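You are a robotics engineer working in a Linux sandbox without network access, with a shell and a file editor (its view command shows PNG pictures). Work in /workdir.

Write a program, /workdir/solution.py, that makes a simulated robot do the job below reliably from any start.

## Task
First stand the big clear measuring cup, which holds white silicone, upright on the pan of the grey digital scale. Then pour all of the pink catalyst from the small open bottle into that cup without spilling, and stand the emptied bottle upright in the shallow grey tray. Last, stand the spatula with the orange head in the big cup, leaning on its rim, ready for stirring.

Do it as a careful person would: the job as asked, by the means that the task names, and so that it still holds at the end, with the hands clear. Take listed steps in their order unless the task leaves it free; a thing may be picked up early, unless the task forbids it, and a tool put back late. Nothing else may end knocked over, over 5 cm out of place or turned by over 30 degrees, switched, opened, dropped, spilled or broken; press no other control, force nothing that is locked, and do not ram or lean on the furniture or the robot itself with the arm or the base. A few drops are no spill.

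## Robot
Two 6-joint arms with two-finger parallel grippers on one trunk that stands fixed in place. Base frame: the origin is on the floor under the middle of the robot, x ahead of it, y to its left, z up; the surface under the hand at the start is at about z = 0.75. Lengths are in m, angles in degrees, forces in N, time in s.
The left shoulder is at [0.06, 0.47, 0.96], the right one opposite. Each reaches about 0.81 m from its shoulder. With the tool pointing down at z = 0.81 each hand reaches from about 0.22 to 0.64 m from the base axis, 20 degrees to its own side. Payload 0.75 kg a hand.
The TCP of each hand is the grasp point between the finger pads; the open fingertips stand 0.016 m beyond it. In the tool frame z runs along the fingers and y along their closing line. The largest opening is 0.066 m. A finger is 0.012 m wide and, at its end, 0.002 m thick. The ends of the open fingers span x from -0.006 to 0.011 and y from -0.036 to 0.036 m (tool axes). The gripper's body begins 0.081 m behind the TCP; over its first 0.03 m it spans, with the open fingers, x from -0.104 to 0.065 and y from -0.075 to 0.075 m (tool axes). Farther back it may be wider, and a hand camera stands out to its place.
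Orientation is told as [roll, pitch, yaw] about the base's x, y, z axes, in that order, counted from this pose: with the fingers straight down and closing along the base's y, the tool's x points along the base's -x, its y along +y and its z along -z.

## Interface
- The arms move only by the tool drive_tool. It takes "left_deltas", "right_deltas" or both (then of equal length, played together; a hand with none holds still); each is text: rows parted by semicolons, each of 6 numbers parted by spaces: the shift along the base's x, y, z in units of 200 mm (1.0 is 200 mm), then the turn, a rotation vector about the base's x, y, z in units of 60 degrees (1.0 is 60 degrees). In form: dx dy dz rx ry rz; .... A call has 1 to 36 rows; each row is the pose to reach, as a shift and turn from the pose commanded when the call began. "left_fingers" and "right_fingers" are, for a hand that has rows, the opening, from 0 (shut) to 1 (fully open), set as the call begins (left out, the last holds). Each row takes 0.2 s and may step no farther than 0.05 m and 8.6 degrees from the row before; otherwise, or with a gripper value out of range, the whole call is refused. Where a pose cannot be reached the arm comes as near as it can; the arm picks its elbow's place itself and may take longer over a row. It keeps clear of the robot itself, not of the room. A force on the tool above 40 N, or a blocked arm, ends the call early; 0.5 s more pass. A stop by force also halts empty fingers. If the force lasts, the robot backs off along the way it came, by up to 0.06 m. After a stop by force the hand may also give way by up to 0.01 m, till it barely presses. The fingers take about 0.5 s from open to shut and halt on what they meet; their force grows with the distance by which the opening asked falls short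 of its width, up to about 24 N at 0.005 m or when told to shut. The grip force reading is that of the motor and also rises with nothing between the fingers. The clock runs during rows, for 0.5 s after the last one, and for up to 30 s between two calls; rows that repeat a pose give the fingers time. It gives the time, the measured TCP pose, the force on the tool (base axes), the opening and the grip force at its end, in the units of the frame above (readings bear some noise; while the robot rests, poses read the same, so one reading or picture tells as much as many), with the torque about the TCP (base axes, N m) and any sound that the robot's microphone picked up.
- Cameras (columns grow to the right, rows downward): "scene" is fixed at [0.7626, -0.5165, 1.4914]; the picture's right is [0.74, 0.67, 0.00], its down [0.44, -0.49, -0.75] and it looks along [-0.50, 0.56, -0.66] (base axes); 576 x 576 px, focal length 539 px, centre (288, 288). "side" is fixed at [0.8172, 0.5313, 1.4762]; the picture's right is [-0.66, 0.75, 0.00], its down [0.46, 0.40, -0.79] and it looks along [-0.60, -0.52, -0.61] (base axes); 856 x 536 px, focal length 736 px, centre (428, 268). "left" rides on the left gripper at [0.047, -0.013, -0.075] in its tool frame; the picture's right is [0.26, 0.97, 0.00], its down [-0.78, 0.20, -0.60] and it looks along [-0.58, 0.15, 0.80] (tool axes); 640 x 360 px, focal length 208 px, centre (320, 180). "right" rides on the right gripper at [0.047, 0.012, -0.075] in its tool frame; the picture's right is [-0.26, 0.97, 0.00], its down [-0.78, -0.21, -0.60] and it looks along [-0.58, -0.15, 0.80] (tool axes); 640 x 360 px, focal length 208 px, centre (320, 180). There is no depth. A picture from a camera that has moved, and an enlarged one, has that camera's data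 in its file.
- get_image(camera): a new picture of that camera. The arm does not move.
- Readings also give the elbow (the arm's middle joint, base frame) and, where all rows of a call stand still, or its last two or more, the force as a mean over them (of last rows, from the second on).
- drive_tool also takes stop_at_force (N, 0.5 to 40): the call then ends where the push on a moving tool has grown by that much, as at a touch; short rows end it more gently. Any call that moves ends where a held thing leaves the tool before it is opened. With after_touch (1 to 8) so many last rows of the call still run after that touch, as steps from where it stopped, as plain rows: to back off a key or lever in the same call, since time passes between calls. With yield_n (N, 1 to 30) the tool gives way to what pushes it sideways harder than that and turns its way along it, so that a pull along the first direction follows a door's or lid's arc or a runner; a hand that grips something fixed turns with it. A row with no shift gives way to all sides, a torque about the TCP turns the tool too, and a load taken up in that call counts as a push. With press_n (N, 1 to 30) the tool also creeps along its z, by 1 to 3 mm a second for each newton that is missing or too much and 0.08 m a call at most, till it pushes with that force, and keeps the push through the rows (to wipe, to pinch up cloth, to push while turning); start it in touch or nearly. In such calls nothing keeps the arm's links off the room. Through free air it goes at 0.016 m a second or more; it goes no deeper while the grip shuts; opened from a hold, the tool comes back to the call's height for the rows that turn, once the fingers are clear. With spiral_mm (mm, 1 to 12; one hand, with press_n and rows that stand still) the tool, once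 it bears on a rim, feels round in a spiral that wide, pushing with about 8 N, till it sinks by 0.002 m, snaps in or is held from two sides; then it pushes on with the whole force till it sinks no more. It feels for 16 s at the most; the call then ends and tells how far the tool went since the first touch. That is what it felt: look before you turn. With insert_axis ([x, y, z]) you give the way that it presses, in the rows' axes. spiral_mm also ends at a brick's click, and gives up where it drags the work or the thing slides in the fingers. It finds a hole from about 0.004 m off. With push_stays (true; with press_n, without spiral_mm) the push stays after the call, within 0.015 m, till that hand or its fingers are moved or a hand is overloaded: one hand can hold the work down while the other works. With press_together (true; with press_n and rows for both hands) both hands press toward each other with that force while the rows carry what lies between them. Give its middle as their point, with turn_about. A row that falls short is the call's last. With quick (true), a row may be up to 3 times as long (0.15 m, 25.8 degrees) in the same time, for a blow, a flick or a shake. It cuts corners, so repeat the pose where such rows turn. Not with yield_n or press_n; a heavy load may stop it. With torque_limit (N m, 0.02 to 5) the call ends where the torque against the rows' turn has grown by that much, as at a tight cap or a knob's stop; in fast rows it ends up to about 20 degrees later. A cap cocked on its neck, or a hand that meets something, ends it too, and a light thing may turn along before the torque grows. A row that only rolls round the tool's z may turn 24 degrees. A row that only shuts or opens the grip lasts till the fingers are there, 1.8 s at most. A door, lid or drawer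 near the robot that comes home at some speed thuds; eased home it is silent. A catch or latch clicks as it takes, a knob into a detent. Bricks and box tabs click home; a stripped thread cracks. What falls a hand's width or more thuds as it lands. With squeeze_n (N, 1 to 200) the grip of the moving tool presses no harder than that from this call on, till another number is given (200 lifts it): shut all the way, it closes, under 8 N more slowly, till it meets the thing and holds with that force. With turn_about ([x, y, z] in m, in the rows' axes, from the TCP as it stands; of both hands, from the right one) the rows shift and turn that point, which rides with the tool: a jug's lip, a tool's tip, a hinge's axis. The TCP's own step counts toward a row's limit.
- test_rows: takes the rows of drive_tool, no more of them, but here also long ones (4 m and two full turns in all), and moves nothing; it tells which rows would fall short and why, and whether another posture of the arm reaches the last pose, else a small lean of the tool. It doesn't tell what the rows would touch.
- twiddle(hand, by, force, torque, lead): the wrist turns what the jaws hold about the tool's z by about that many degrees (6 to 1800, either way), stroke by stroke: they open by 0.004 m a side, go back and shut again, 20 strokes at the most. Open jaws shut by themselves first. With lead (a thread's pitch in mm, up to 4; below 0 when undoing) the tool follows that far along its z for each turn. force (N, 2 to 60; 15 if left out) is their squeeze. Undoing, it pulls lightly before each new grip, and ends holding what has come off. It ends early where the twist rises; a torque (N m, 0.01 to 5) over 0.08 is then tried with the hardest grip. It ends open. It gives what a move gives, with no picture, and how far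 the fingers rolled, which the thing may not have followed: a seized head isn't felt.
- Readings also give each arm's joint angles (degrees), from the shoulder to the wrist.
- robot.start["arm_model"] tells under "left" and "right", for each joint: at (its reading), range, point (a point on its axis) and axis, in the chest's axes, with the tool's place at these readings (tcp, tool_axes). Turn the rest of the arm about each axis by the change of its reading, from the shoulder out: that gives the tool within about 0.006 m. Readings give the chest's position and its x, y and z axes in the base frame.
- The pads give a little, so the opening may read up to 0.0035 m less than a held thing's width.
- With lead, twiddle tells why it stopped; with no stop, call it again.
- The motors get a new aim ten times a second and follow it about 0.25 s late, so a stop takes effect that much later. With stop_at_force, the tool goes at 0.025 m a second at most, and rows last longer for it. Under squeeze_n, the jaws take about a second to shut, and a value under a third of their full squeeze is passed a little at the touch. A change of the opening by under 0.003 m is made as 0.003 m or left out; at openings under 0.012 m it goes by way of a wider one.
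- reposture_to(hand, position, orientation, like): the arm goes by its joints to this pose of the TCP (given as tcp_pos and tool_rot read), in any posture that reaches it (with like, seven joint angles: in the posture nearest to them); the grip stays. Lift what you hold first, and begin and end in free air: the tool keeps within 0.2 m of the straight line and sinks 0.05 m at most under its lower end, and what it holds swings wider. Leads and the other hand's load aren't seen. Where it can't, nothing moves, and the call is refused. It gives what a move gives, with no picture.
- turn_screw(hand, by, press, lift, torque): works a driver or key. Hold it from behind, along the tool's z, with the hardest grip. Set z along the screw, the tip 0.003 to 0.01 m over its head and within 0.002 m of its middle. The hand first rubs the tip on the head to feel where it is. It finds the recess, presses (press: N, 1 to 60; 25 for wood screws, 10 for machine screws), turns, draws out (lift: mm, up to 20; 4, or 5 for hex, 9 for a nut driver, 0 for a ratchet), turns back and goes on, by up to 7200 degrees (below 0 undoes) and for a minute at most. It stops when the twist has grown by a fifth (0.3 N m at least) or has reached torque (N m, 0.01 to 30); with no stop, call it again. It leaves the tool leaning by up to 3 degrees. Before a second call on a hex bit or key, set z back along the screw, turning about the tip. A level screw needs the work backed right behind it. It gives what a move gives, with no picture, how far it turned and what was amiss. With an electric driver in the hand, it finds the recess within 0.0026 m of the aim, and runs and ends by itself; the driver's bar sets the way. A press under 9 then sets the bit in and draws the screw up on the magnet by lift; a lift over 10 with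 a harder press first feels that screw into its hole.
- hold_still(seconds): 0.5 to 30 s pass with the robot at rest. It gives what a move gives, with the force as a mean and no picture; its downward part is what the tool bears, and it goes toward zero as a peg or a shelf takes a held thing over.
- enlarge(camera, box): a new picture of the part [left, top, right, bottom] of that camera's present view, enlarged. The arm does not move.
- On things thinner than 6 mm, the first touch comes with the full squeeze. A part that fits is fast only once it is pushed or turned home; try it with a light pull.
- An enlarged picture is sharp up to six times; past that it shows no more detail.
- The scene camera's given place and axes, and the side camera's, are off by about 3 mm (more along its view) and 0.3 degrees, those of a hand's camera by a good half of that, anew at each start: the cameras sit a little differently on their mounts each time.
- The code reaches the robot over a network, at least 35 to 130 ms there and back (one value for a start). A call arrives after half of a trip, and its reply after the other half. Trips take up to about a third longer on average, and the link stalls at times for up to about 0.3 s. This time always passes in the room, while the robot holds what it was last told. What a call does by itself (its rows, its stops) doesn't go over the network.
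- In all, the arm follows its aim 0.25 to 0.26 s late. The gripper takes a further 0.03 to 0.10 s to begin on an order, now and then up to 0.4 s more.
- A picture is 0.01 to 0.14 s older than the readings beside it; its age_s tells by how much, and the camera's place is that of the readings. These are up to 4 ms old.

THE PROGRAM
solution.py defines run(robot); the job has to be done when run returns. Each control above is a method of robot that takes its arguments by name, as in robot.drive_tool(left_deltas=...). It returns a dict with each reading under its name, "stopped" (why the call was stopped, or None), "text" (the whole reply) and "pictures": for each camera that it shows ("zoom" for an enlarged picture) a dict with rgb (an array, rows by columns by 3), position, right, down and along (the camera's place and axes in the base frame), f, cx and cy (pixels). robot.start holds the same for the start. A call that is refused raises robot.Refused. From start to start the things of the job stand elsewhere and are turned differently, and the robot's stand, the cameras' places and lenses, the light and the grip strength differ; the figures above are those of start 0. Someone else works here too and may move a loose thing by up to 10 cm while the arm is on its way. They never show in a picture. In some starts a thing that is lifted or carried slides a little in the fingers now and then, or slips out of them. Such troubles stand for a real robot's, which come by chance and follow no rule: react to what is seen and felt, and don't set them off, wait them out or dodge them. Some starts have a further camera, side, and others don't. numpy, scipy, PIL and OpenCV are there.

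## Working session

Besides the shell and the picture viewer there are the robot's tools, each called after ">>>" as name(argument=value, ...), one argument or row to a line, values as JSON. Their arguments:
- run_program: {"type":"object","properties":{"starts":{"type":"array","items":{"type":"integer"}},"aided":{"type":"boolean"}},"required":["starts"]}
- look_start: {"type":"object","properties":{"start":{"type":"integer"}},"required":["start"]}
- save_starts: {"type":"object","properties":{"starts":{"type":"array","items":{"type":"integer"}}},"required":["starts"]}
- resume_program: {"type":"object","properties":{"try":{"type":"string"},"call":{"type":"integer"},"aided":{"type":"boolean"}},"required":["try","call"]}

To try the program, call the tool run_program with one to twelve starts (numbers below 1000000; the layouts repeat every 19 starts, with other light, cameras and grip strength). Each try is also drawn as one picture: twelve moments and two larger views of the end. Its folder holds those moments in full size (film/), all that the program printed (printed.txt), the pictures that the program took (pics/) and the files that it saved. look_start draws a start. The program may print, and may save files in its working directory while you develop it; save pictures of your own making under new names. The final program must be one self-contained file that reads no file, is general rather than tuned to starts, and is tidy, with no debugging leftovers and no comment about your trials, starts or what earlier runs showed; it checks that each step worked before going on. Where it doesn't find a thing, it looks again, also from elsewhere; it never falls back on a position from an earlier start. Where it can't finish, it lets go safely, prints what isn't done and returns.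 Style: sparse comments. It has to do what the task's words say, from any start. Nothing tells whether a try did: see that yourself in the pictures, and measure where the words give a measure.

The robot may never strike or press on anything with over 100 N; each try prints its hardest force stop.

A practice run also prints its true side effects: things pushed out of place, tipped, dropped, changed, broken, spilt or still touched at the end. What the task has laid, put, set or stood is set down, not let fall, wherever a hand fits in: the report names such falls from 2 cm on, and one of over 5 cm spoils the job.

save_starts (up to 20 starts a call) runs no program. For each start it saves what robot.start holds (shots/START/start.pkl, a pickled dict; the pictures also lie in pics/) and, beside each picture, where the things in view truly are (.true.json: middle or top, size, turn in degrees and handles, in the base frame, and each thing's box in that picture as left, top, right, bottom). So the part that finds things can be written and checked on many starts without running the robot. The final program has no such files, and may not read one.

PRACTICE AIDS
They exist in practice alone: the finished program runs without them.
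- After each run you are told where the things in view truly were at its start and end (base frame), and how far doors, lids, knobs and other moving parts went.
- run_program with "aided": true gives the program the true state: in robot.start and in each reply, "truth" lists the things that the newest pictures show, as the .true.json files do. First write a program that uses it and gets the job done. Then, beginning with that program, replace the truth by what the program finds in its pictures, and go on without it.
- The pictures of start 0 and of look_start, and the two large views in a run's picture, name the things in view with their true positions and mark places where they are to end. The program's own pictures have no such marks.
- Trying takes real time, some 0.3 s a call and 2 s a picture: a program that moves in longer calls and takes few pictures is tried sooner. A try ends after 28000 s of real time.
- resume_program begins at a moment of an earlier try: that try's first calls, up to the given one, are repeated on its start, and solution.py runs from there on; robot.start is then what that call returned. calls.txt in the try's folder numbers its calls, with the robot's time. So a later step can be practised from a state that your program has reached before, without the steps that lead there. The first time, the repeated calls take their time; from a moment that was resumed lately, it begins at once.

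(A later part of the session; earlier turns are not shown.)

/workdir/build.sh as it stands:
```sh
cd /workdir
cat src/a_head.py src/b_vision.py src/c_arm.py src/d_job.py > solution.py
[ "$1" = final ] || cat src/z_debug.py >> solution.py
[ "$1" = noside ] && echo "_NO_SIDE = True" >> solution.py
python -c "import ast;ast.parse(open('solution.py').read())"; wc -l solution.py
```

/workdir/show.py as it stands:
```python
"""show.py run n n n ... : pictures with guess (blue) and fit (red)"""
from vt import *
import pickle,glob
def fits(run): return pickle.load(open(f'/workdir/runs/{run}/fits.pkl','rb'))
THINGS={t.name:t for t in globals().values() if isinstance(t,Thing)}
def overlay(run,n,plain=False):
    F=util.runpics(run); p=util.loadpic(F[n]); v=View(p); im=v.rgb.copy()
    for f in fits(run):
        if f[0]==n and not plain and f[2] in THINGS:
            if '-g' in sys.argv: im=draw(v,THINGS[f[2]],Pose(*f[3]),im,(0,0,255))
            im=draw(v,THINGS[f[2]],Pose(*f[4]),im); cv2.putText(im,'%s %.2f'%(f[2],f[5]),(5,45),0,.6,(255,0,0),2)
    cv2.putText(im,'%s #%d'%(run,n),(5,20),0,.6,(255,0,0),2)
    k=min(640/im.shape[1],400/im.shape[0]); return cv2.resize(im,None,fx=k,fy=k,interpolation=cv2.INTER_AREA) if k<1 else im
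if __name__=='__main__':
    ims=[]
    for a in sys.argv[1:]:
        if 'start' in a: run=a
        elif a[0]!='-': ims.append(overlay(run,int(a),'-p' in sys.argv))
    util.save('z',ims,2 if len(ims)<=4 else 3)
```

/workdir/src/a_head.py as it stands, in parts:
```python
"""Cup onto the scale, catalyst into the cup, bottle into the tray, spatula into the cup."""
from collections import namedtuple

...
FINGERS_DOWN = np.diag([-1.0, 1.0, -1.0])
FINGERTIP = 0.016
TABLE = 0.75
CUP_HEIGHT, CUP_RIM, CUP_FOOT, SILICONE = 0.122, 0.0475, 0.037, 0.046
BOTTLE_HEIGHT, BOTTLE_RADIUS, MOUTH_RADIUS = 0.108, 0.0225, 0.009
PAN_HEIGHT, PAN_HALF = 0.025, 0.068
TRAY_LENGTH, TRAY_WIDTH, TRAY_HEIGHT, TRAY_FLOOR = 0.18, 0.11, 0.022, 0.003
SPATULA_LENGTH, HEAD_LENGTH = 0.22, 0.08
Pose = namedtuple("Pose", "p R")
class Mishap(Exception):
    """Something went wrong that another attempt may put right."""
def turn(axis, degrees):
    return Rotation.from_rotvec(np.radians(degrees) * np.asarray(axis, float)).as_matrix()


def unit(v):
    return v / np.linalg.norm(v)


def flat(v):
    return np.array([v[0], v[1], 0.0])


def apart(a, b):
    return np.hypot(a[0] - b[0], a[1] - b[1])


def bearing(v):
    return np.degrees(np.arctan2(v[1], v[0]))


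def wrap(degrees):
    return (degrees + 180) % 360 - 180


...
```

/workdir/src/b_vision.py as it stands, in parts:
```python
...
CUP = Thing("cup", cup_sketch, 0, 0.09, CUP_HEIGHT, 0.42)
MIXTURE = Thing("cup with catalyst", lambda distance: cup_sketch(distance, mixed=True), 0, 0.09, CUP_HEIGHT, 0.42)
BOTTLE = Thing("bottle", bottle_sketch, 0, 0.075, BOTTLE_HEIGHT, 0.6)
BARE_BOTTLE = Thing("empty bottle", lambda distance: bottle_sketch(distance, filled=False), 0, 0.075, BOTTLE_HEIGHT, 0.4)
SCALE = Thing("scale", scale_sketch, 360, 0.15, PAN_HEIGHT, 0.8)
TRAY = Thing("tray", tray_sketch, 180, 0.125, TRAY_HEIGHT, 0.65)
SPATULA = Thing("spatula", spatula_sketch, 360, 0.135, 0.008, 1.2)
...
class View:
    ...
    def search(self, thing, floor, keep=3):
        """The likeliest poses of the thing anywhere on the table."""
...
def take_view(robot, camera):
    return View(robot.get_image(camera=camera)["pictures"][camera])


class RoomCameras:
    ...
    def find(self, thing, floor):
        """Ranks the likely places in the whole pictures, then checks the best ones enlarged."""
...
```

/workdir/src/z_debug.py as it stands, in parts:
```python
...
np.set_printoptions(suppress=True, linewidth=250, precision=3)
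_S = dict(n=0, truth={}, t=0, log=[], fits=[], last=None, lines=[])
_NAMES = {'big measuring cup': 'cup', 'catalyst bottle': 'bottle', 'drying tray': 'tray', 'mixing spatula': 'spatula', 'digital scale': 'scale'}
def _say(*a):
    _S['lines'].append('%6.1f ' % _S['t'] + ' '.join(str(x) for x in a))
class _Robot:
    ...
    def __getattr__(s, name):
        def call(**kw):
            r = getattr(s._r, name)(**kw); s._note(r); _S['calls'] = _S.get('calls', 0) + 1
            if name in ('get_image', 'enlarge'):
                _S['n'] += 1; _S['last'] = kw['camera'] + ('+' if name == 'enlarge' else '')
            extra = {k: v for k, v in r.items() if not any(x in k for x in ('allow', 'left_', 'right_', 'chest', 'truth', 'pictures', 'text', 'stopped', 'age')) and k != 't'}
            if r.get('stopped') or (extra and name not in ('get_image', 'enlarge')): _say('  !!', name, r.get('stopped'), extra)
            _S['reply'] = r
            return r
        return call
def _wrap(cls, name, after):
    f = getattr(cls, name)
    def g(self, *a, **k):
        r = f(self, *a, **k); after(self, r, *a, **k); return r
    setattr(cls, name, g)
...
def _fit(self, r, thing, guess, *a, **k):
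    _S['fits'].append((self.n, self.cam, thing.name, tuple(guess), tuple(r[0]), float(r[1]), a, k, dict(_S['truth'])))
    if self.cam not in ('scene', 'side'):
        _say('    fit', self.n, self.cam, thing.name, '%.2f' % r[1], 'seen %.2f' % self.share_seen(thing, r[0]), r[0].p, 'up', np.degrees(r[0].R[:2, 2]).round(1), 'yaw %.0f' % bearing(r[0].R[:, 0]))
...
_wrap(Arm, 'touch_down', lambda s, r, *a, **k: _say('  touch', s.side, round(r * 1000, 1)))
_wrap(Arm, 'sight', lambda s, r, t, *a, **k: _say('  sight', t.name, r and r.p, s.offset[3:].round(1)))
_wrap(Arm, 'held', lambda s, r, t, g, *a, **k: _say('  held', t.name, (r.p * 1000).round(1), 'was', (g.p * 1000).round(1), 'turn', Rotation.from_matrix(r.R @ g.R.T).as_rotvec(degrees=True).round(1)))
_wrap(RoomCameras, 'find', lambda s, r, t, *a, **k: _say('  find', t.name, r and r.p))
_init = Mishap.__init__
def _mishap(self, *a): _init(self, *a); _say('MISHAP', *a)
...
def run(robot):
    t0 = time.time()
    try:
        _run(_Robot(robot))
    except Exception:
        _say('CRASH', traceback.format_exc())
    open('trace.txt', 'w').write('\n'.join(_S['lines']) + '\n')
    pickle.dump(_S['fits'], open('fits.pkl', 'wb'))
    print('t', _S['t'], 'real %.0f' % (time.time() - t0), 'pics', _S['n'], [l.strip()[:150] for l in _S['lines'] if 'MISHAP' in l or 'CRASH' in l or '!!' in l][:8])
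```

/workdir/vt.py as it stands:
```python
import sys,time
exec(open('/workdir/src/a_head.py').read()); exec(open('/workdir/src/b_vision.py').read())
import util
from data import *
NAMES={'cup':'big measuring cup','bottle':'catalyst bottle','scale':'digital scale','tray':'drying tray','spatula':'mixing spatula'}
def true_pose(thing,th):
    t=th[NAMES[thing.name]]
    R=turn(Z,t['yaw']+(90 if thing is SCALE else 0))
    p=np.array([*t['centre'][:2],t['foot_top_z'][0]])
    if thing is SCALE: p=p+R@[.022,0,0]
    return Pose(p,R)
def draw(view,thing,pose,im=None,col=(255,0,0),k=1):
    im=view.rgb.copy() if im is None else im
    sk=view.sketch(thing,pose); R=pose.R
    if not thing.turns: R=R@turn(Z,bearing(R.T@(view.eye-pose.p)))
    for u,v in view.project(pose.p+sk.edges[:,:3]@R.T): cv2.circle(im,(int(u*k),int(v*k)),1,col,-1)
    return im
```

```bash
cd /workdir && cat > src/c_arm.py <<'E'
# ---------------------------------------------------------------- arms

UP = np.array([0, 0, 1.0, 0, 0])
ROLL_LIMIT = 174


def stance(p, pitch, roll):
    """The tool stays in the arm's upright plane: pitch 90 points down, roll turns about the fingers."""
    return np.r_[p, pitch, roll]


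class Hand:
    """Where a hand truly is: its readings, corrected by what its camera sees of known things."""

    def __init__(self, robot, side):
        self.robot, self.side = robot, side
        self.shoulder = np.add(robot.start["chest position"], robot.start["arm_model"][side]["point"][1])
        # Errors of the six joints, of the arm's place in the room and of the camera's place on the hand.
        self.errors = np.zeros(12)
        self.doubt = np.diag(np.r_[np.radians([1, 1, 1, 3, 2.5, 3.5]), [0.003] * 3, [0.002] * 3] ** 2)
        self.read(robot.start)

    def heading(self, p):
        return bearing(p[:3] - self.shoulder)

    def outward(self, p):
        return unit(flat(p[:3] - self.shoulder))

    def leftward(self, p):
        return np.cross(Z, self.outward(p))

    def read(self, reply):
        p = np.array(reply[self.side + "_tcp_pos"], float)
        R = Rotation.from_euler("xyz", reply[self.side + "_tool_rot"], degrees=True).as_matrix() @ FINGERS_DOWN
        self.reading = Pose(p, R)
        self.width = reply[self.side + "_gripper_width"]
        self.joints = [float(q) for q in reply[self.side + "_joint angles"]]
        across, wrist = self.leftward(p), p - WRIST * R[:, 2]
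        axes = np.array([Z, across, across, turn(across, -self.joints[5]) @ R[:, 2], across, R[:, 2]])
        pivots = np.array([self.shoulder, self.shoulder, reply[self.side + "_elbow"], wrist, wrist, wrist])
        self.effects = np.block([[np.cross(axes, p - pivots).T, np.eye(3), R], [axes.T, np.zeros((3, 6))]])
        self.reckon()

    def reckon(self):
        error = self.effects[:, :9] @ self.errors[:9]
        self.p, self.R = self.reading.p + error[:3], Rotation.from_rotvec(error[3:]).as_matrix() @ self.reading.R

    def aim(self, view):
        """The hand camera's view, seen from its corrected place."""
        change, view = self.R @ self.reading.R.T, copy(view)
        view.eye = self.p + change @ (view.eye - self.reading.p) + self.R @ self.errors[9:]
        view.axes = view.axes @ change.T
        return view

    def learn(self, thing, seen, known, trusted):
        """A Kalman step from a thing that stands upright at a known place."""
        middle = seen.p + seen.R[:, 2] * thing.height / 2
        miss = np.r_[known.p + Z * thing.height / 2 - middle, np.cross(seen.R[:, 2], Z)[:2],
                     np.radians(wrap(bearing(known.R[:, 0]) - bearing(seen.R[:, 0])))]
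        effects = self.effects + np.r_[np.cross(self.effects[3:].T, middle - self.p).T, np.zeros((3, 12))]
        expected = effects @ self.doubt @ effects.T
        noise = np.r_[0.003, 0.003, 0.003, np.radians([1.5, 1.5, 1.5 if thing.turns else 1e3])] ** 2
        if not trusted or (miss ** 2 / (np.diag(expected) + noise))[[0, 1, 5]].sum() > 12:
            noise[[0, 1, 5]] = 1e3
        gain = self.doubt @ effects.T @ np.linalg.inv(expected + np.diag(noise))
        self.errors += gain @ miss
        self.doubt -= gain @ effects @ self.doubt
        self.reckon()

    def fit(self, view, thing, guess):
        variance = np.diag(self.effects @ self.doubt @ self.effects.T)
        shift = np.sqrt(variance[:3] + np.array([0.008, 0.008, 0.003]) ** 2)
        pose, score = self.aim(view).fit(thing, guess, shift, np.degrees(np.sqrt(variance[3:])) + 0.5, pivot=self.p)
        return pose if score > thing.enough else None

    def sight(self, thing, guess, learn=False, trusted=True, view=None):
        """The standing thing near the guess, or None."""
        view = view or take_view(self.robot, self.side)
        pose = self.fit(view, thing, guess)
        if pose and learn:
            self.learn(thing, pose, guess, trusted)
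            pose = self.fit(view, thing, Pose(flat(pose.p + guess.p) / 2 + guess.p[2] * Z, guess.R))
        if pose is None:
            return None
        return Pose(pose.p + (pose.R[:, 2] - Z) * thing.height * 0.7, turn(Z, bearing(pose.R[:, 0])))

    def held(self, thing, guess):
        """The pose of a held thing in the tool's axes, or None."""
        view = self.aim(take_view(self.robot, self.side))
        pose, score = view.fit(thing, Pose(self.p + self.R @ guess.p, self.R @ guess.R), 0.005, 5, pivot=self.p)
        return Pose(self.R.T @ (pose.p - self.p), self.R.T @ pose.R) if score > thing.enough else None


class Arm(Hand):
    """The joints are soft, so what is commanded is the wanted stance plus an offset that is learnt on the way."""

    def __init__(self, robot, side):
        super().__init__(robot, side)
        self.inward = -np.sign(self.shoulder[1])
        self.lose_track()

    def at(self, radius, heading, z):
        return flat(self.shoulder) + turn(Z, heading) @ X * radius + z * Z

    def frame(self, s):
        return turn(Z, self.heading(s)) @ turn(Y, s[3] - 90) @ FINGERS_DOWN @ turn(Z, s[4])

    def bringing(self, point, place, pitch, roll):
        """The stance that brings a point given in the tool's axes to this place."""
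        s = stance(place, pitch, roll)
        for _ in range(6):
            s[:3] = place - self.frame(s) @ point
        return s

    def lose_track(self):
        """After a stop the commanded pose is known only roughly, until the next swing."""
        p, R = self.reading
        pitch = np.degrees(np.arctan2(-R[2, 2], R[:, 2] @ self.outward(p)))
        rolled = self.frame(stance(p, pitch, 0)).T @ R
        self.command = stance(p, pitch, np.clip(bearing(rolled[:, 0]), -ROLL_LIMIT, ROLL_LIMIT))
        self.wanted = np.r_[self.p, self.command[3:]]
        self.offset = self.command - self.wanted

    def call(self, control, **arguments):
        try:
            reply = control(**arguments)
        except self.robot.Refused as refusal:
            raise Mishap(f"the {self.side} arm refused a move: {refusal}")
        self.read(reply)
        if reply["stopped"] or "out of reach" in reply["text"]:
            self.lose_track()
            raise Mishap(reply["stopped"] or f"the {self.side} hand fell short")

    def send(self, commands, **options):
        for k in range(0, len(commands), 36):
            part, back = commands[k:k + 36], self.frame(self.command).T
            rows = [np.r_[(s[:3] - self.command[:3]) / 0.2,
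                          Rotation.from_matrix(self.frame(s) @ back).as_rotvec(degrees=True) / 60] for s in part]
            text = "; ".join(" ".join(f"{value:.6f}" for value in row) for row in rows)
            self.call(self.robot.drive_tool, **{self.side + "_deltas": text}, **options)
            self.command = part[-1]

    @staticmethod
    def feasible(s):
        """Keeps a command within the wrist's roll and off the robot's own deck."""
        nearest = np.interp(s[2], [0.815, 0.865, 0.9], [0.255 + 0.03 * np.cos(np.radians(s[3])), 0.2, 0])
        return np.r_[max(s[0], nearest), s[1:4], np.clip(s[4], -ROLL_LIMIT, ROLL_LIMIT)]

    def swing(self, s):
        """Goes by the joints, with the forearm unrolled, which a straight wrist does not upset."""
        command = self.feasible(s + self.offset)
        angles = Rotation.from_matrix(self.frame(command) @ FINGERS_DOWN.T).as_euler("xyz", degrees=True)
        self.call(self.robot.reposture_to, hand=self.side, position=command[:3].tolist(), orientation=angles.tolist(),
                  like=[*self.joints[:4], 0.0, 0.0, float(command[4] * self.inward)])
        self.wanted, self.command = s.copy(), command

    def go(self, s, pace=1.0):
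        """Moves smoothly, on a path that is straight in radius, heading and height."""
        ends = self.command, self.feasible(s + self.offset)
        a, b = (np.r_[apart(c, self.shoulder), self.heading(c), c[2:]] for c in ends)
        length = np.linalg.norm([b[0] - a[0], b[2] - a[2], np.radians(b[1] - a[1]) * max(a[0], b[0])])
        turning = abs(b[1] - a[1]) + np.linalg.norm(b[3:] - a[3:])
        shares = np.linspace(0, 1, int(max(length / 0.025, turning / 5) / pace) + 3)[1:]
        path = a + np.outer(shares ** 2 * (3 - 2 * shares), b - a)
        self.wanted = s.copy()
        self.send([self.feasible(stance(self.at(*c[:3]), *c[3:])) for c in path])

    def shortfall(self):
        twist = Rotation.from_matrix(self.frame(self.wanted) @ self.R.T).as_rotvec(degrees=True)
        level = self.R[:, 2] * [1, 1, 0.1]
        return np.r_[self.wanted[:3] - self.p, twist @ self.leftward(self.p), twist @ level / (self.R[:, 2] @ level)]

    def correct(self, gain=1.0):
        limit = np.array([0.04, 0.04, 0.05, 10, 12])
        self.offset = np.clip(self.offset + gain * self.shortfall(), 0.02 * UP - limit, 0.02 * UP + limit)

    def settle(self, s, pace=1.0, within=0.003):
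        if not np.allclose(s, self.wanted):
            self.go(s, pace)
        for _ in range(3):
            if np.all(np.abs(self.shortfall()) < within * np.array([1, 1, 1, 600, 600])):
                return
            self.correct()
            self.go(s, pace)

    def touch_down(self, s, margin=0.018):
        """Comes down on the stance from above and goes on in short steps until the hand is borne."""
        self.go(s + (margin + 0.008) * UP, 0.5)
        self.offset[2] -= max(self.p[2] - self.wanted[2], 0)
        self.go(s + margin * UP, 0.5)
        heights = [self.p[2]]
        while self.p[2] > s[2] - 0.02:
            self.go(self.wanted - 0.004 * UP)
            heights.append(self.p[2])
            if len(heights) > 2 and heights[-3] - heights[-1] < 0.0035:
                return self.p[2] - s[2]
        raise Mishap("nothing was there to rest on")

    def rise(self, z, pace=1.0):
        if self.wanted[2] < z:
            self.settle(self.wanted + (z - self.wanted[2]) * UP, pace, within=0.015)

    def overhead(self, s):
        radius = np.clip(apart(s, self.shoulder), 0.22, 0.46 + 0.2 * np.cos(np.radians(s[3])))
        return stance(self.at(radius, self.heading(s), max(1.06, s[2])), *s[3:])

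    def withdraw(self):
        self.rise(0.91)
        self.settle(self.overhead(self.wanted), within=0.05)

    def travel(self, s, within=0.008):
        """Goes up, across above all that stands on the table, and down."""
        self.withdraw()
        self.offset = 0.003 * UP
        self.swing(self.overhead(s))
        self.correct()
        self.settle(s, within=within)

    def park(self):
        self.travel(stance(self.at(0.24, 10 * self.inward, 1.08), 90, 0), 0.05)

    def fingers(self, opening):
        self.send([self.command] * 4, **{self.side + "_fingers": opening})

    def look_around(self, thing, floor):
        for radius, heading in ((0.25, 35), (0.25, 0), (0.3, 60), (0.45, 45), (0.45, 10)):
            self.travel(stance(self.at(radius, heading * self.inward, 1.08), 90, 0), 0.05)
            view = take_view(self.robot, self.side)
            for guess in self.aim(view).search(thing, floor):
                pose = self.sight(thing, guess, learn=True, trusted=False, view=view)
                if pose:
                    return Pose(flat(pose.p) + guess.p[2] * Z, pose.R)
        return None


E
sed -i 's/^FINGERTIP = 0.016/FINGERTIP, WRIST = 0.016, 0.2/; s/^from collections import namedtuple/from collections import namedtuple\nfrom copy import copy/' src/a_head.py
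cat > src/d_job.py <<'E'
# ---------------------------------------------------------------- the job

CUP_GRIP, CUP_WALL = 0.092, 0.0445
BOTTLE_GRIP, BOTTLE_PITCH, POUR_PITCH = 0.06, 36, 5
SPATULA_GRIP = 0.16
WIDTHS = {"cup": (0.001, 0.012), "bottle": (0.036, 0.05), "spatula": (0.009, 0.019)}

Load = namedtuple("Load", "name source")


class Job:
    def __init__(self, robot):
        self.robot = robot
        self.left, self.right = Arm(robot, "left"), Arm(robot, "right")
        self.room = RoomCameras(robot)
        self.scale = self.cup = self.tray = self.grip = None
        self.loads = {self.left: None, self.right: None}

    # ------------------------------------------------------------ finding

    def floor(self, thing, x, y):
        if self.scale is None or thing is SCALE:
            return TABLE + 0 * x
        return TABLE + PAN_HEIGHT * (np.maximum(abs(x - self.scale.p[0]), abs(y - self.scale.p[1])) < PAN_HALF)

    def locate(self, thing, arm):
        pose = self.room.find(thing, self.floor)
        if pose is None:
            arm.park()
            pose = self.room.find(thing, self.floor) or arm.look_around(thing, self.floor)
        if pose is None:
            raise Mishap(f"the {thing.name} is not to be found")
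        return pose

    def visit(self, arm, thing, stance_for):
        """Goes to look at the thing with the hand's camera."""
        pose = self.locate(thing, arm)
        arm.travel(stance_for(pose))
        pose = arm.sight(thing, pose, learn=True)
        if pose is None:
            raise Mishap(f"the {thing.name} is not where it was")
        return pose

    @staticmethod
    def home_in(arm, thing, pose, stance_for):
        for _ in range(3):
            arm.settle(stance_for(pose), within=0.005)
            guess, pose = pose, arm.sight(thing, pose)
            if pose is None:
                raise Mishap(f"the {thing.name} is not where it was")
            if apart(pose.p, guess.p) < 0.008:
                break
        return pose

    def follow_up(self, thing, pose):
        """The thing's new place, if it has been moved."""
        now = self.room.find(thing, self.floor)
        return now if now and apart(now.p, pose.p) > 0.015 else pose

    # ------------------------------------------------------------ holding

    def grasp(self, arm, name):
        source = arm.wanted.copy()
        arm.fingers(0)
        self.loads[arm] = Load(name, source)
        self.check_grip(arm)

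    def holds(self, arm):
        load = self.loads[arm]
        return load is not None and WIDTHS[load.name][0] < arm.width < WIDTHS[load.name][1]

    def check_grip(self, arm):
        if not self.holds(arm):
            raise Mishap(f"the {self.loads[arm].name} is not in the grip")

    def release(self, arm, *openings):
        self.loads[arm] = None
        for opening in openings:
            arm.fingers(opening)

    def free(self, arm):
        """Puts back what the hand holds and takes the hand clear."""
        if self.holds(arm):
            source = self.loads[arm].source
            if apart(arm.p, source) > 0.03 or abs(arm.wanted[4] - source[4]) > 20:
                arm.withdraw()
                arm.go(arm.overhead(source), 0.6)
            arm.settle(source + 0.05 * UP, 0.6)
            arm.touch_down(source)
        if self.loads[arm]:
            self.release(arm, 1 if self.loads[arm].name == "bottle" else 0.6)
        arm.park()

    # ------------------------------------------------------------ steps

    def stand_cup_on_scale(self):
        arm = self.left

        def pinch(foot, side, above):
            place = foot - turn(Z, side) @ arm.outward(foot) * CUP_WALL + (CUP_GRIP + above) * Z
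            roll = wrap(90 - side + arm.heading(place) - arm.heading(foot))
            return stance(place, 90 - 4 * np.cos(np.radians(side)), roll)

        def side_for(cup):
            return 0 if apart(cup.p, arm.shoulder) > 0.25 and cup.p[0] > 0.27 else 180

        arm.fingers(0.6)
        self.scale = self.scale or self.visit(arm, SCALE, lambda scale: pinch(scale.p, 30, 0.12))
        cup = self.visit(arm, CUP, lambda cup: pinch(cup.p, side_for(cup), 0.085))
        side = side_for(cup) if abs(arm.wanted[4]) < 45 else 0 if arm.wanted[4] > 0 else 180
        cup = self.home_in(arm, CUP, cup, lambda cup: pinch(cup.p, side, 0.065))
        arm.settle(pinch(cup.p, side, 0), 0.5)
        height = arm.p[2] - cup.p[2] - CUP_GRIP
        self.grasp(arm, "cup")
        arm.rise(TABLE + PAN_HEIGHT + CUP_GRIP + 0.035, 0.4)
        self.check_grip(arm)
        self.scale = self.follow_up(SCALE, self.scale)
        pan = flat(self.scale.p) + (TABLE + PAN_HEIGHT) * Z
        arm.settle(pinch(pan, 0, height + 0.04), 0.5)
        self.check_grip(arm)
        arm.touch_down(pinch(pan, 0, height))
        self.release(arm, 0.6)
        arm.settle(pinch(pan, 0, 0.08), 0.5, 0.015)
        cup = arm.sight(CUP, Pose(pan, np.eye(3)))
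        if cup is None or apart(cup.p, pan) > 0.025:
            raise Mishap("the cup does not stand well on the pan")
        arm.park()

    def take_bottle(self, thing):
        arm = self.right

        def behind(bottle, distance):
            radius = max(apart(bottle.p, arm.shoulder) - distance, 0.29)
            place = arm.at(radius, arm.heading(bottle.p), bottle.p[2] + BOTTLE_GRIP + 0.25 * distance)
            return stance(place, BOTTLE_PITCH, 0)

        arm.fingers(1)
        bottle = self.visit(arm, thing, lambda bottle: behind(bottle, 0.1))
        bottle = self.home_in(arm, thing, bottle, lambda bottle: behind(bottle, 0.05))
        arm.settle(behind(bottle, 0), 0.4)
        self.grip = Pose(-arm.R.T @ Z * (arm.p[2] - bottle.p[2]), arm.frame(arm.wanted).T)
        self.grasp(arm, "bottle")
        arm.held(BARE_BOTTLE, self.grip)
        arm.rise(arm.p[2] + 0.03, 0.4)
        self.check_grip(arm)
        clear = arm.wanted[:3] - 0.02 * arm.outward(arm.p) - 0.015 * arm.leftward(arm.p)
        arm.settle(stance(flat(clear) + 1.0 * Z, BOTTLE_PITCH, 0), 0.5, 0.015)
        self.check_grip(arm)

    def pour(self):
        arm = self.right

        def before(pose, back, above, pitch):
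            return stance(pose.p - back * arm.outward(pose.p) + above * Z, pitch, -160)

        arm.fingers(1)
        self.tray = self.tray or self.visit(arm, TRAY, lambda tray: before(tray, 0.04, 0.2, 25))
        self.cup = self.cup or self.visit(arm, CUP, lambda cup: before(cup, 0.05, 0.22, POUR_PITCH))
        self.take_bottle(BOTTLE)

        def tipped(roll, above):
            spout = self.grip.p + self.grip.R[:, 2] * (BOTTLE_HEIGHT + 0.012)
            s = arm.bringing(spout, self.cup.p - 0.008 * arm.outward(self.cup.p), POUR_PITCH, roll)
            s[2] = self.cup.p[2] + CUP_HEIGHT + above
            return s

        arm.settle(tipped(0, 0.11), 0.5, 0.01)
        self.cup = self.follow_up(CUP, self.cup)
        arm.held(BARE_BOTTLE, self.grip)
        arm.go(tipped(-25, 0.095), 0.5)
        arm.settle(tipped(-50, 0.06), 0.5)
        for roll in range(-65, -171, -15):
            arm.correct(0.7)
            arm.go(tipped(roll, 0.06), 0.35)
        self.robot.hold_still(seconds=5)
        self.check_grip(arm)
        self.check_drained()
        arm.settle(tipped(-170, 0.11), 0.5, 0.015)
        for roll in (-130, -90, -50, 0):
            arm.correct(0.7)
            arm.go(tipped(roll, 0.11))

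    def check_drained(self):
        self.right.held(BARE_BOTTLE, self.grip)

    def stand_bottle_in_tray(self):
        arm = self.right

        def spot():
            shift = self.tray.R.T @ X * max(0.297 - self.tray.p[0], 0)
            shift = np.clip(shift * 1.5, [-0.04, -0.012, 0], [0.04, 0.012, 0])
            return flat(self.tray.p + self.tray.R @ shift) + (TABLE + TRAY_FLOOR) * Z

        def standing(above):
            return arm.bringing(self.grip.p, spot() + above * Z, BOTTLE_PITCH, 0)

        if not self.holds(arm):
            self.take_bottle(BARE_BOTTLE)
        arm.go(standing(0.19), 0.6)
        self.tray = self.follow_up(TRAY, self.tray)
        arm.held(BARE_BOTTLE, self.grip)
        arm.settle(standing(0.055), 0.6)
        self.check_grip(arm)
        arm.touch_down(standing(0))
        self.release(arm, 1)
        back = np.r_[-arm.outward(arm.p), 0, 0]
        arm.go(standing(0.055) + 0.03 * back, 0.4)
        arm.settle(standing(0.06) + 0.09 * back, 0.6, 0.015)
        bottle = arm.sight(BARE_BOTTLE, Pose(spot(), np.eye(3)))
        if bottle is None:
            raise Mishap("the bottle does not stand in the tray")

    def stand_spatula_in_cup(self):
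        arm = self.right

        def over(spatula, above):
            place = flat(spatula.p + spatula.R[:, 0] * (SPATULA_LENGTH / 2 - SPATULA_GRIP))
            roll = wrap(arm.heading(place) - bearing(spatula.R[:, 0]))
            return stance(place + (spatula.p[2] + FINGERTIP + above) * Z, 90, roll)

        arm.withdraw()
        arm.fingers(0.6)
        spatula = self.visit(arm, SPATULA, lambda spatula: over(spatula, 0.13))
        spatula = self.home_in(arm, SPATULA, spatula, lambda spatula: over(spatula, 0.055))
        arm.settle(over(spatula, 0.04))
        arm.touch_down(over(spatula, 0), 0.01)
        arm.go(arm.wanted + 0.004 * UP)
        self.grasp(arm, "spatula")
        grip = Pose(np.array([SPATULA_LENGTH / 2 - SPATULA_GRIP, 0, FINGERTIP]), FINGERS_DOWN)
        sign = 1 if arm.wanted[4] > 0 else -1
        arm.rise(0.81, 0.4)
        self.check_grip(arm)
        arm.withdraw()
        arm.go(stance(arm.at(0.42, arm.heading(arm.p), 1.06), 90, sign * 165))
        cup = self.cup = self.follow_up(MIXTURE, self.cup)

        def tip_at(height, lean, aside=0.0, back=0.0, pitch=3):
            tip = grip.p + grip.R @ [SPATULA_LENGTH / 2, 0, 0.004]
            place = cup.p + height * Z - back * arm.outward(cup.p) + sign * aside * arm.leftward(cup.p)
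            return arm.bringing(tip, place, pitch, sign * (180 - lean))

        arm.go(stance(arm.at(0.45, arm.heading(cup.p), 1.13), 15, sign * 165), 0.7)
        grip = arm.held(SPATULA, grip) or grip
        cup = self.home_in(arm, MIXTURE, cup, lambda _: tip_at(CUP_HEIGHT + 0.035, 15, back=0.09, pitch=15))
        self.check_grip(arm)
        arm.settle(tip_at(CUP_HEIGHT + 0.03, 15), 0.5)
        arm.settle(tip_at(0.07, 15, 0.005), 0.4)
        arm.touch_down(tip_at(0.009, 19, 0.012))
        arm.go(arm.wanted + 0.004 * UP)
        take_view(self.robot, "right")
        self.release(arm, 0.3, 0.4, 0.55, 0.7)
        back = np.r_[-arm.outward(cup.p), 0, 0]
        arm.go(arm.wanted + 0.05 * back + 0.015 * UP, 0.3)
        arm.settle(arm.wanted + 0.07 * back + 0.05 * UP + [0, 0, 0, 10, 0], within=0.02)
        take_view(self.robot, "right")
        arm.park()


def run(robot):
    job = Job(robot)
    job.left.park()
    job.right.park()
    for step in (job.stand_cup_on_scale, job.pour, job.stand_bottle_in_tray, job.stand_spatula_in_cup):
        for _ in range(2):
            try:
                step()
                break
            except Mishap:
                job.free(job.left if step == job.stand_cup_on_scale else job.right)
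        else:
            return
E
python - <<'E'
s=open('/workdir/src/z_debug.py').read()
a=s.index("_wrap(Arm, 'sight'"); b=s.index("_wrap(RoomCameras")
s=s[:a]+'''_wrap(Hand, 'sight', lambda s, r, t, *a, **k: _say('  sight', t.name, r and r.p))
_wrap(Hand, 'learn', lambda s, r, *a: _say('  learn', s.side, np.degrees(s.errors[:6]).round(1), (s.errors[6:] * 1000).round(1)))
_wrap(Hand, 'held', lambda s, r, t, g: _say('  held', t.name, r and ((r.p - g.p) * 1000).round(1), 'turn', r and Rotation.from_matrix(r.R @ g.R.T).as_rotvec(degrees=True).round(1)))
'''+s[b:]
s=s.replace("dict(_S['truth'])))","dict(_S['truth']), self.eye, self.axes))")
s=s.replace("    if self.cam not in ('scene', 'side'):","    if self.cam not in ('scene', 'side'):")
s=s.replace("_S['reply'] = r\n","_S['reply'] = r; _S['track'].append((_S['t'], name, dict(_S['truth']), [(a.p, a.R, a.width) for a in _S.get('arms', [])]))\n")
s=s.replace("lines=[])","lines=[], track=[])")
s=s.replace("_init = Mishap.__init__","_wrap(Job, '__init__', lambda s, r, *a: _S.update(arms=[s.left, s.right]))\nfor _n in ('stand_cup_on_scale', 'pour', 'stand_bottle_in_tray', 'stand_spatula_in_cup'): _wrap(Job, _n, lambda s, r, _n=_n: _say('DONE', _n))\n_init = Mishap.__init__")
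s=s.replace("    pickle.dump(_S['fits']","    pickle.dump(_S['track'], open('track.pkl', 'wb'))\n    pickle.dump(_S['fits']")
s=s.replace("[l.strip()[:150] for l in _S['lines'] if 'MISHAP' in l or 'CRASH' in l or '!!' in l][:8]","'done', sum('DONE' in l for l in _S['lines']), [l.strip()[:70] for l in _S['lines'] if 'MISHAP' in l or 'CRASH' in l][:5]")
open('/workdir/src/z_debug.py','w').write(s)
s=open('/workdir/show.py').read()
s=s.replace("            if '-g'","            v.eye,v.axes=f[9],f[10]\n            if '-g'").replace("for f in fits(run):","for f in [f for f in fits(run) if f[0]==n][-1:]:")
open('/workdir/show.py','w').write(s)
E
sh build.sh
```

```text
980 solution.py
```

>>> run_program(
  starts=[0,4,9],
  aided=true,
)

```text
start 0: the program ran to its end; ended at 342 s after 229 calls; force stops 0; side effects: none; picture: runs/013_start0/film.png
truly, at the start (base frame, m): big measuring cup middle [0.358, 0.287, 0.811], turned -55.0 degrees; scale pan top [0.392, 0.1, 0.775], turned -88.0 degrees; catalyst bottle middle [0.46, -0.197, 0.804], turned -126.0 degrees; drying tray middle [0.29, -0.08, 0.761], turned -90.0 degrees; mixing spatula middle [0.366, -0.273, 0.754], turned 175.0 degrees; scale tare key middle [0.301, 0.053, 0.772], slid to -0.0 (shut 0.0, open 0.002); scale power key middle [0.301, 0.147, 0.772], slid to -0.0 (shut 0.0, open 0.002); digital scale middle [0.37, 0.1, 0.762], turned -90.0 degrees; silicone can cap middle [0.61, -0.236, 0.92], turned -82.0 degrees
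truly, at the end (base frame, m): big measuring cup middle [0.397, 0.103, 0.836], turned -60.0 degrees; scale pan top [0.392, 0.1, 0.775], turned -88.0 degrees; catalyst bottle middle [0.299, -0.073, 0.808], turned -102.0 degrees; drying tray middle [0.292, -0.077, 0.761], turned -90.0 degrees; mixing spatula middle [0.311, -0.275, 0.754], turned 180.0 degrees; hot glue stick middle [0.28, -0.575, 0.755], turned -15.0 degrees; hot glue stick middle [0.27, -0.605, 0.755], turned -2.0 degrees; used stick with cured rubber on it middle [0.4, -0.6, 0.751], turned -78.0 degrees; silicone can cap middle [0.61, -0.236, 0.92], turned -82.0 degrees; small measuring cup middle [0.58, -0.425, 0.788], turned -70.0 degrees; scale power key middle [0.301, 0.147, 0.772], slid to -0.0 (shut 0.0, open 0.002); can of silicone middle [0.615, -0.268, 0.843], turned -82.0 degrees; glue gun trigger middle [0.31, -0.747, 0.766], turned to -0.0 degrees (shut 0.0, open 20.0)
truly, parts that move: scale tare key slides from 0 (shut) to 2 (open) mm: -0 at the start, -0 to -0 on the way, -0 at the end; scale power key slides from 0 (shut) to 2 (open) mm: -0 at the start, -0 to -0 on the way, -0 at the end; glue gun trigger turns from 0 (shut) to 20 (open) degrees: -0 at the start, -0 to -0 on the way, -0 at the end
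t 341.8 real 837 pics 69 done 3 ['237.1 MISHAP the cup with catalyst is not where it was', '311.1 MISHAP the cup with catalyst is not where it was']

start 4: the program ran to its end; ended at 308 s after 212 calls; force stops 0; side effects: none; picture: runs/013_start4/film.png
truly, at the start (base frame, m): big measuring cup middle [0.468, 0.412, 0.811], turned 40.0 degrees; scale pan top [0.442, 0.15, 0.775], turned -88.0 degrees; catalyst bottle middle [0.502, -0.075, 0.804], turned -4.0 degrees; drying tray middle [0.325, -0.022, 0.761], turned 15.0 degrees; mixing spatula middle [0.499, -0.264, 0.754], turned -162.0 degrees; scale power key middle [0.351, 0.197, 0.772], slid to -0.0 (shut 0.0, open 0.002); scale tare key middle [0.351, 0.103, 0.772], slid to -0.0 (shut 0.0, open 0.002); digital scale middle [0.42, 0.15, 0.762], turned -90.0 degrees; silicone can cap middle [0.66, -0.186, 0.92], turned -82.0 degrees
truly, at the end (base frame, m): big measuring cup middle [0.442, 0.151, 0.836], turned 14.0 degrees; scale pan top [0.442, 0.15, 0.775], turned -88.0 degrees; catalyst bottle middle [0.327, -0.024, 0.808], turned 16.0 degrees; drying tray middle [0.327, -0.019, 0.761], turned 15.0 degrees; mixing spatula middle [0.436, -0.28, 0.754], turned -167.0 degrees; hot glue stick middle [0.33, -0.525, 0.755], turned -15.0 degrees; hot glue stick middle [0.32, -0.555, 0.755], turned -2.0 degrees; used stick with cured rubber on it middle [0.45, -0.55, 0.751], turned -78.0 degrees; scale power key middle [0.351, 0.197, 0.772], slid to -0.0 (shut 0.0, open 0.002); glue gun trigger middle [0.36, -0.697, 0.766], turned to -0.0 degrees (shut 0.0, open 20.0); cordless glue gun middle [0.353, -0.705, 0.766], turned -70.0 degrees; digital scale middle [0.42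, 0.15, 0.762], turned -90.0 degrees; small measuring cup middle [0.63, -0.375, 0.788], turned -70.0 degrees
truly, parts that move: scale power key slides from 0 (shut) to 2 (open) mm: -0 at the start, -0 to -0 on the way, -0 at the end; scale tare key slides from 0 (shut) to 2 (open) mm: -0 at the start, -0 to -0 on the way, -0 at the end; glue gun trigger turns from 0 (shut) to 20 (open) degrees: -0 at the start, -0 to -0 on the way, -0 at the end
t 308.5 real 721 pics 63 done 3 ['243.9 MISHAP the cup with catalyst is not where it was', '298.5 MISHAP the spatula is not in the grip']

start 9: the program ran to its end; ended at 275 s after 193 calls; force stops 1, the hardest at 49 N; side effects: none; picture: runs/013_start9/film.png
truly, at the start (base frame, m): big measuring cup middle [0.302, 0.36, 0.811], turned -105.0 degrees; scale pan top [0.392, 0.15, 0.775], turned -88.0 degrees; catalyst bottle middle [0.506, 0.091, 0.804], turned 121.0 degrees; drying tray middle [0.365, -0.024, 0.761], turned -9.0 degrees; mixing spatula middle [0.353, -0.187, 0.754], turned -171.0 degrees; hot glue stick middle [0.28, -0.525, 0.755], turned -15.0 degrees; hot glue stick middle [0.27, -0.555, 0.755], turned -2.0 degrees; scale power key middle [0.301, 0.197, 0.772], slid to -0.0 (shut 0.0, open 0.002); used stick with cured rubber on it middle [0.4, -0.55, 0.751], turned -78.0 degrees; digital scale middle [0.37, 0.15, 0.762], turned -90.0 degrees
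truly, at the end (base frame, m): big measuring cup middle [0.392, 0.144, 0.836], turned -123.0 degrees; scale pan top [0.392, 0.15, 0.775], turned -88.0 degrees; catalyst bottle middle [0.362, -0.02, 0.808], turned 125.0 degrees; drying tray middle [0.366, -0.022, 0.761], turned -9.0 degrees; mixing spatula middle [0.296, -0.169, 0.754], turned -170.0 degrees; catalyst bottle cap middle [0.58, -0.09, 0.757], turned -90.0 degrees; scale tare key middle [0.301, 0.103, 0.772], slid to -0.0 (shut 0.0, open 0.002); can of silicone middle [0.615, -0.218, 0.843], turned -82.0 degrees; silicone can cap middle [0.61, -0.186, 0.92], turned -82.0 degrees; small measuring cup middle [0.58, -0.375, 0.788], turned -70.0 degrees; digital scale middle [0.37, 0.15, 0.762], turned -90.0 degrees; hot glue stick middle [0.28, -0.525, 0.755], turned -15.0 degrees; scale power key middle [0.301, 0.197, 0.772], slid to -0.0 (shut 0.0, open 0.002); used stick with cured rubber on it middle [0.4, -0.55, 0.751], turned -78.0 degrees; hot glue stick middle [0.27, -0.555, 0.755], turned -2.0 degrees; wooden mixing stick middle [0.701, -0.348, 0.827], turned 102.0 degrees
truly, parts that move: scale power key slides from 0 (shut) to 2 (open) mm: -0 at the start, -0 to -0 on the way, -0 at the end; scale tare key slides from 0 (shut) to 2 (open) mm: -0 at the start, -0 to -0 on the way, -0 at the end; glue gun trigger turns from 0 (shut) to 20 (open) degrees: -0 at the start, -0 to -0 on the way, -0 at the end
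t 274.7 real 783 pics 63 done 3 ['204.0 MISHAP the spatula is not in the grip', '253.4 MISHAP the cup with catalyst is not where it was', '274.7 MISHAP stopped in row 1 (right hand): the force on the tool pass', '274.7 CRASH Traceback (most recent call last):\n  File "solution.py", l']
```

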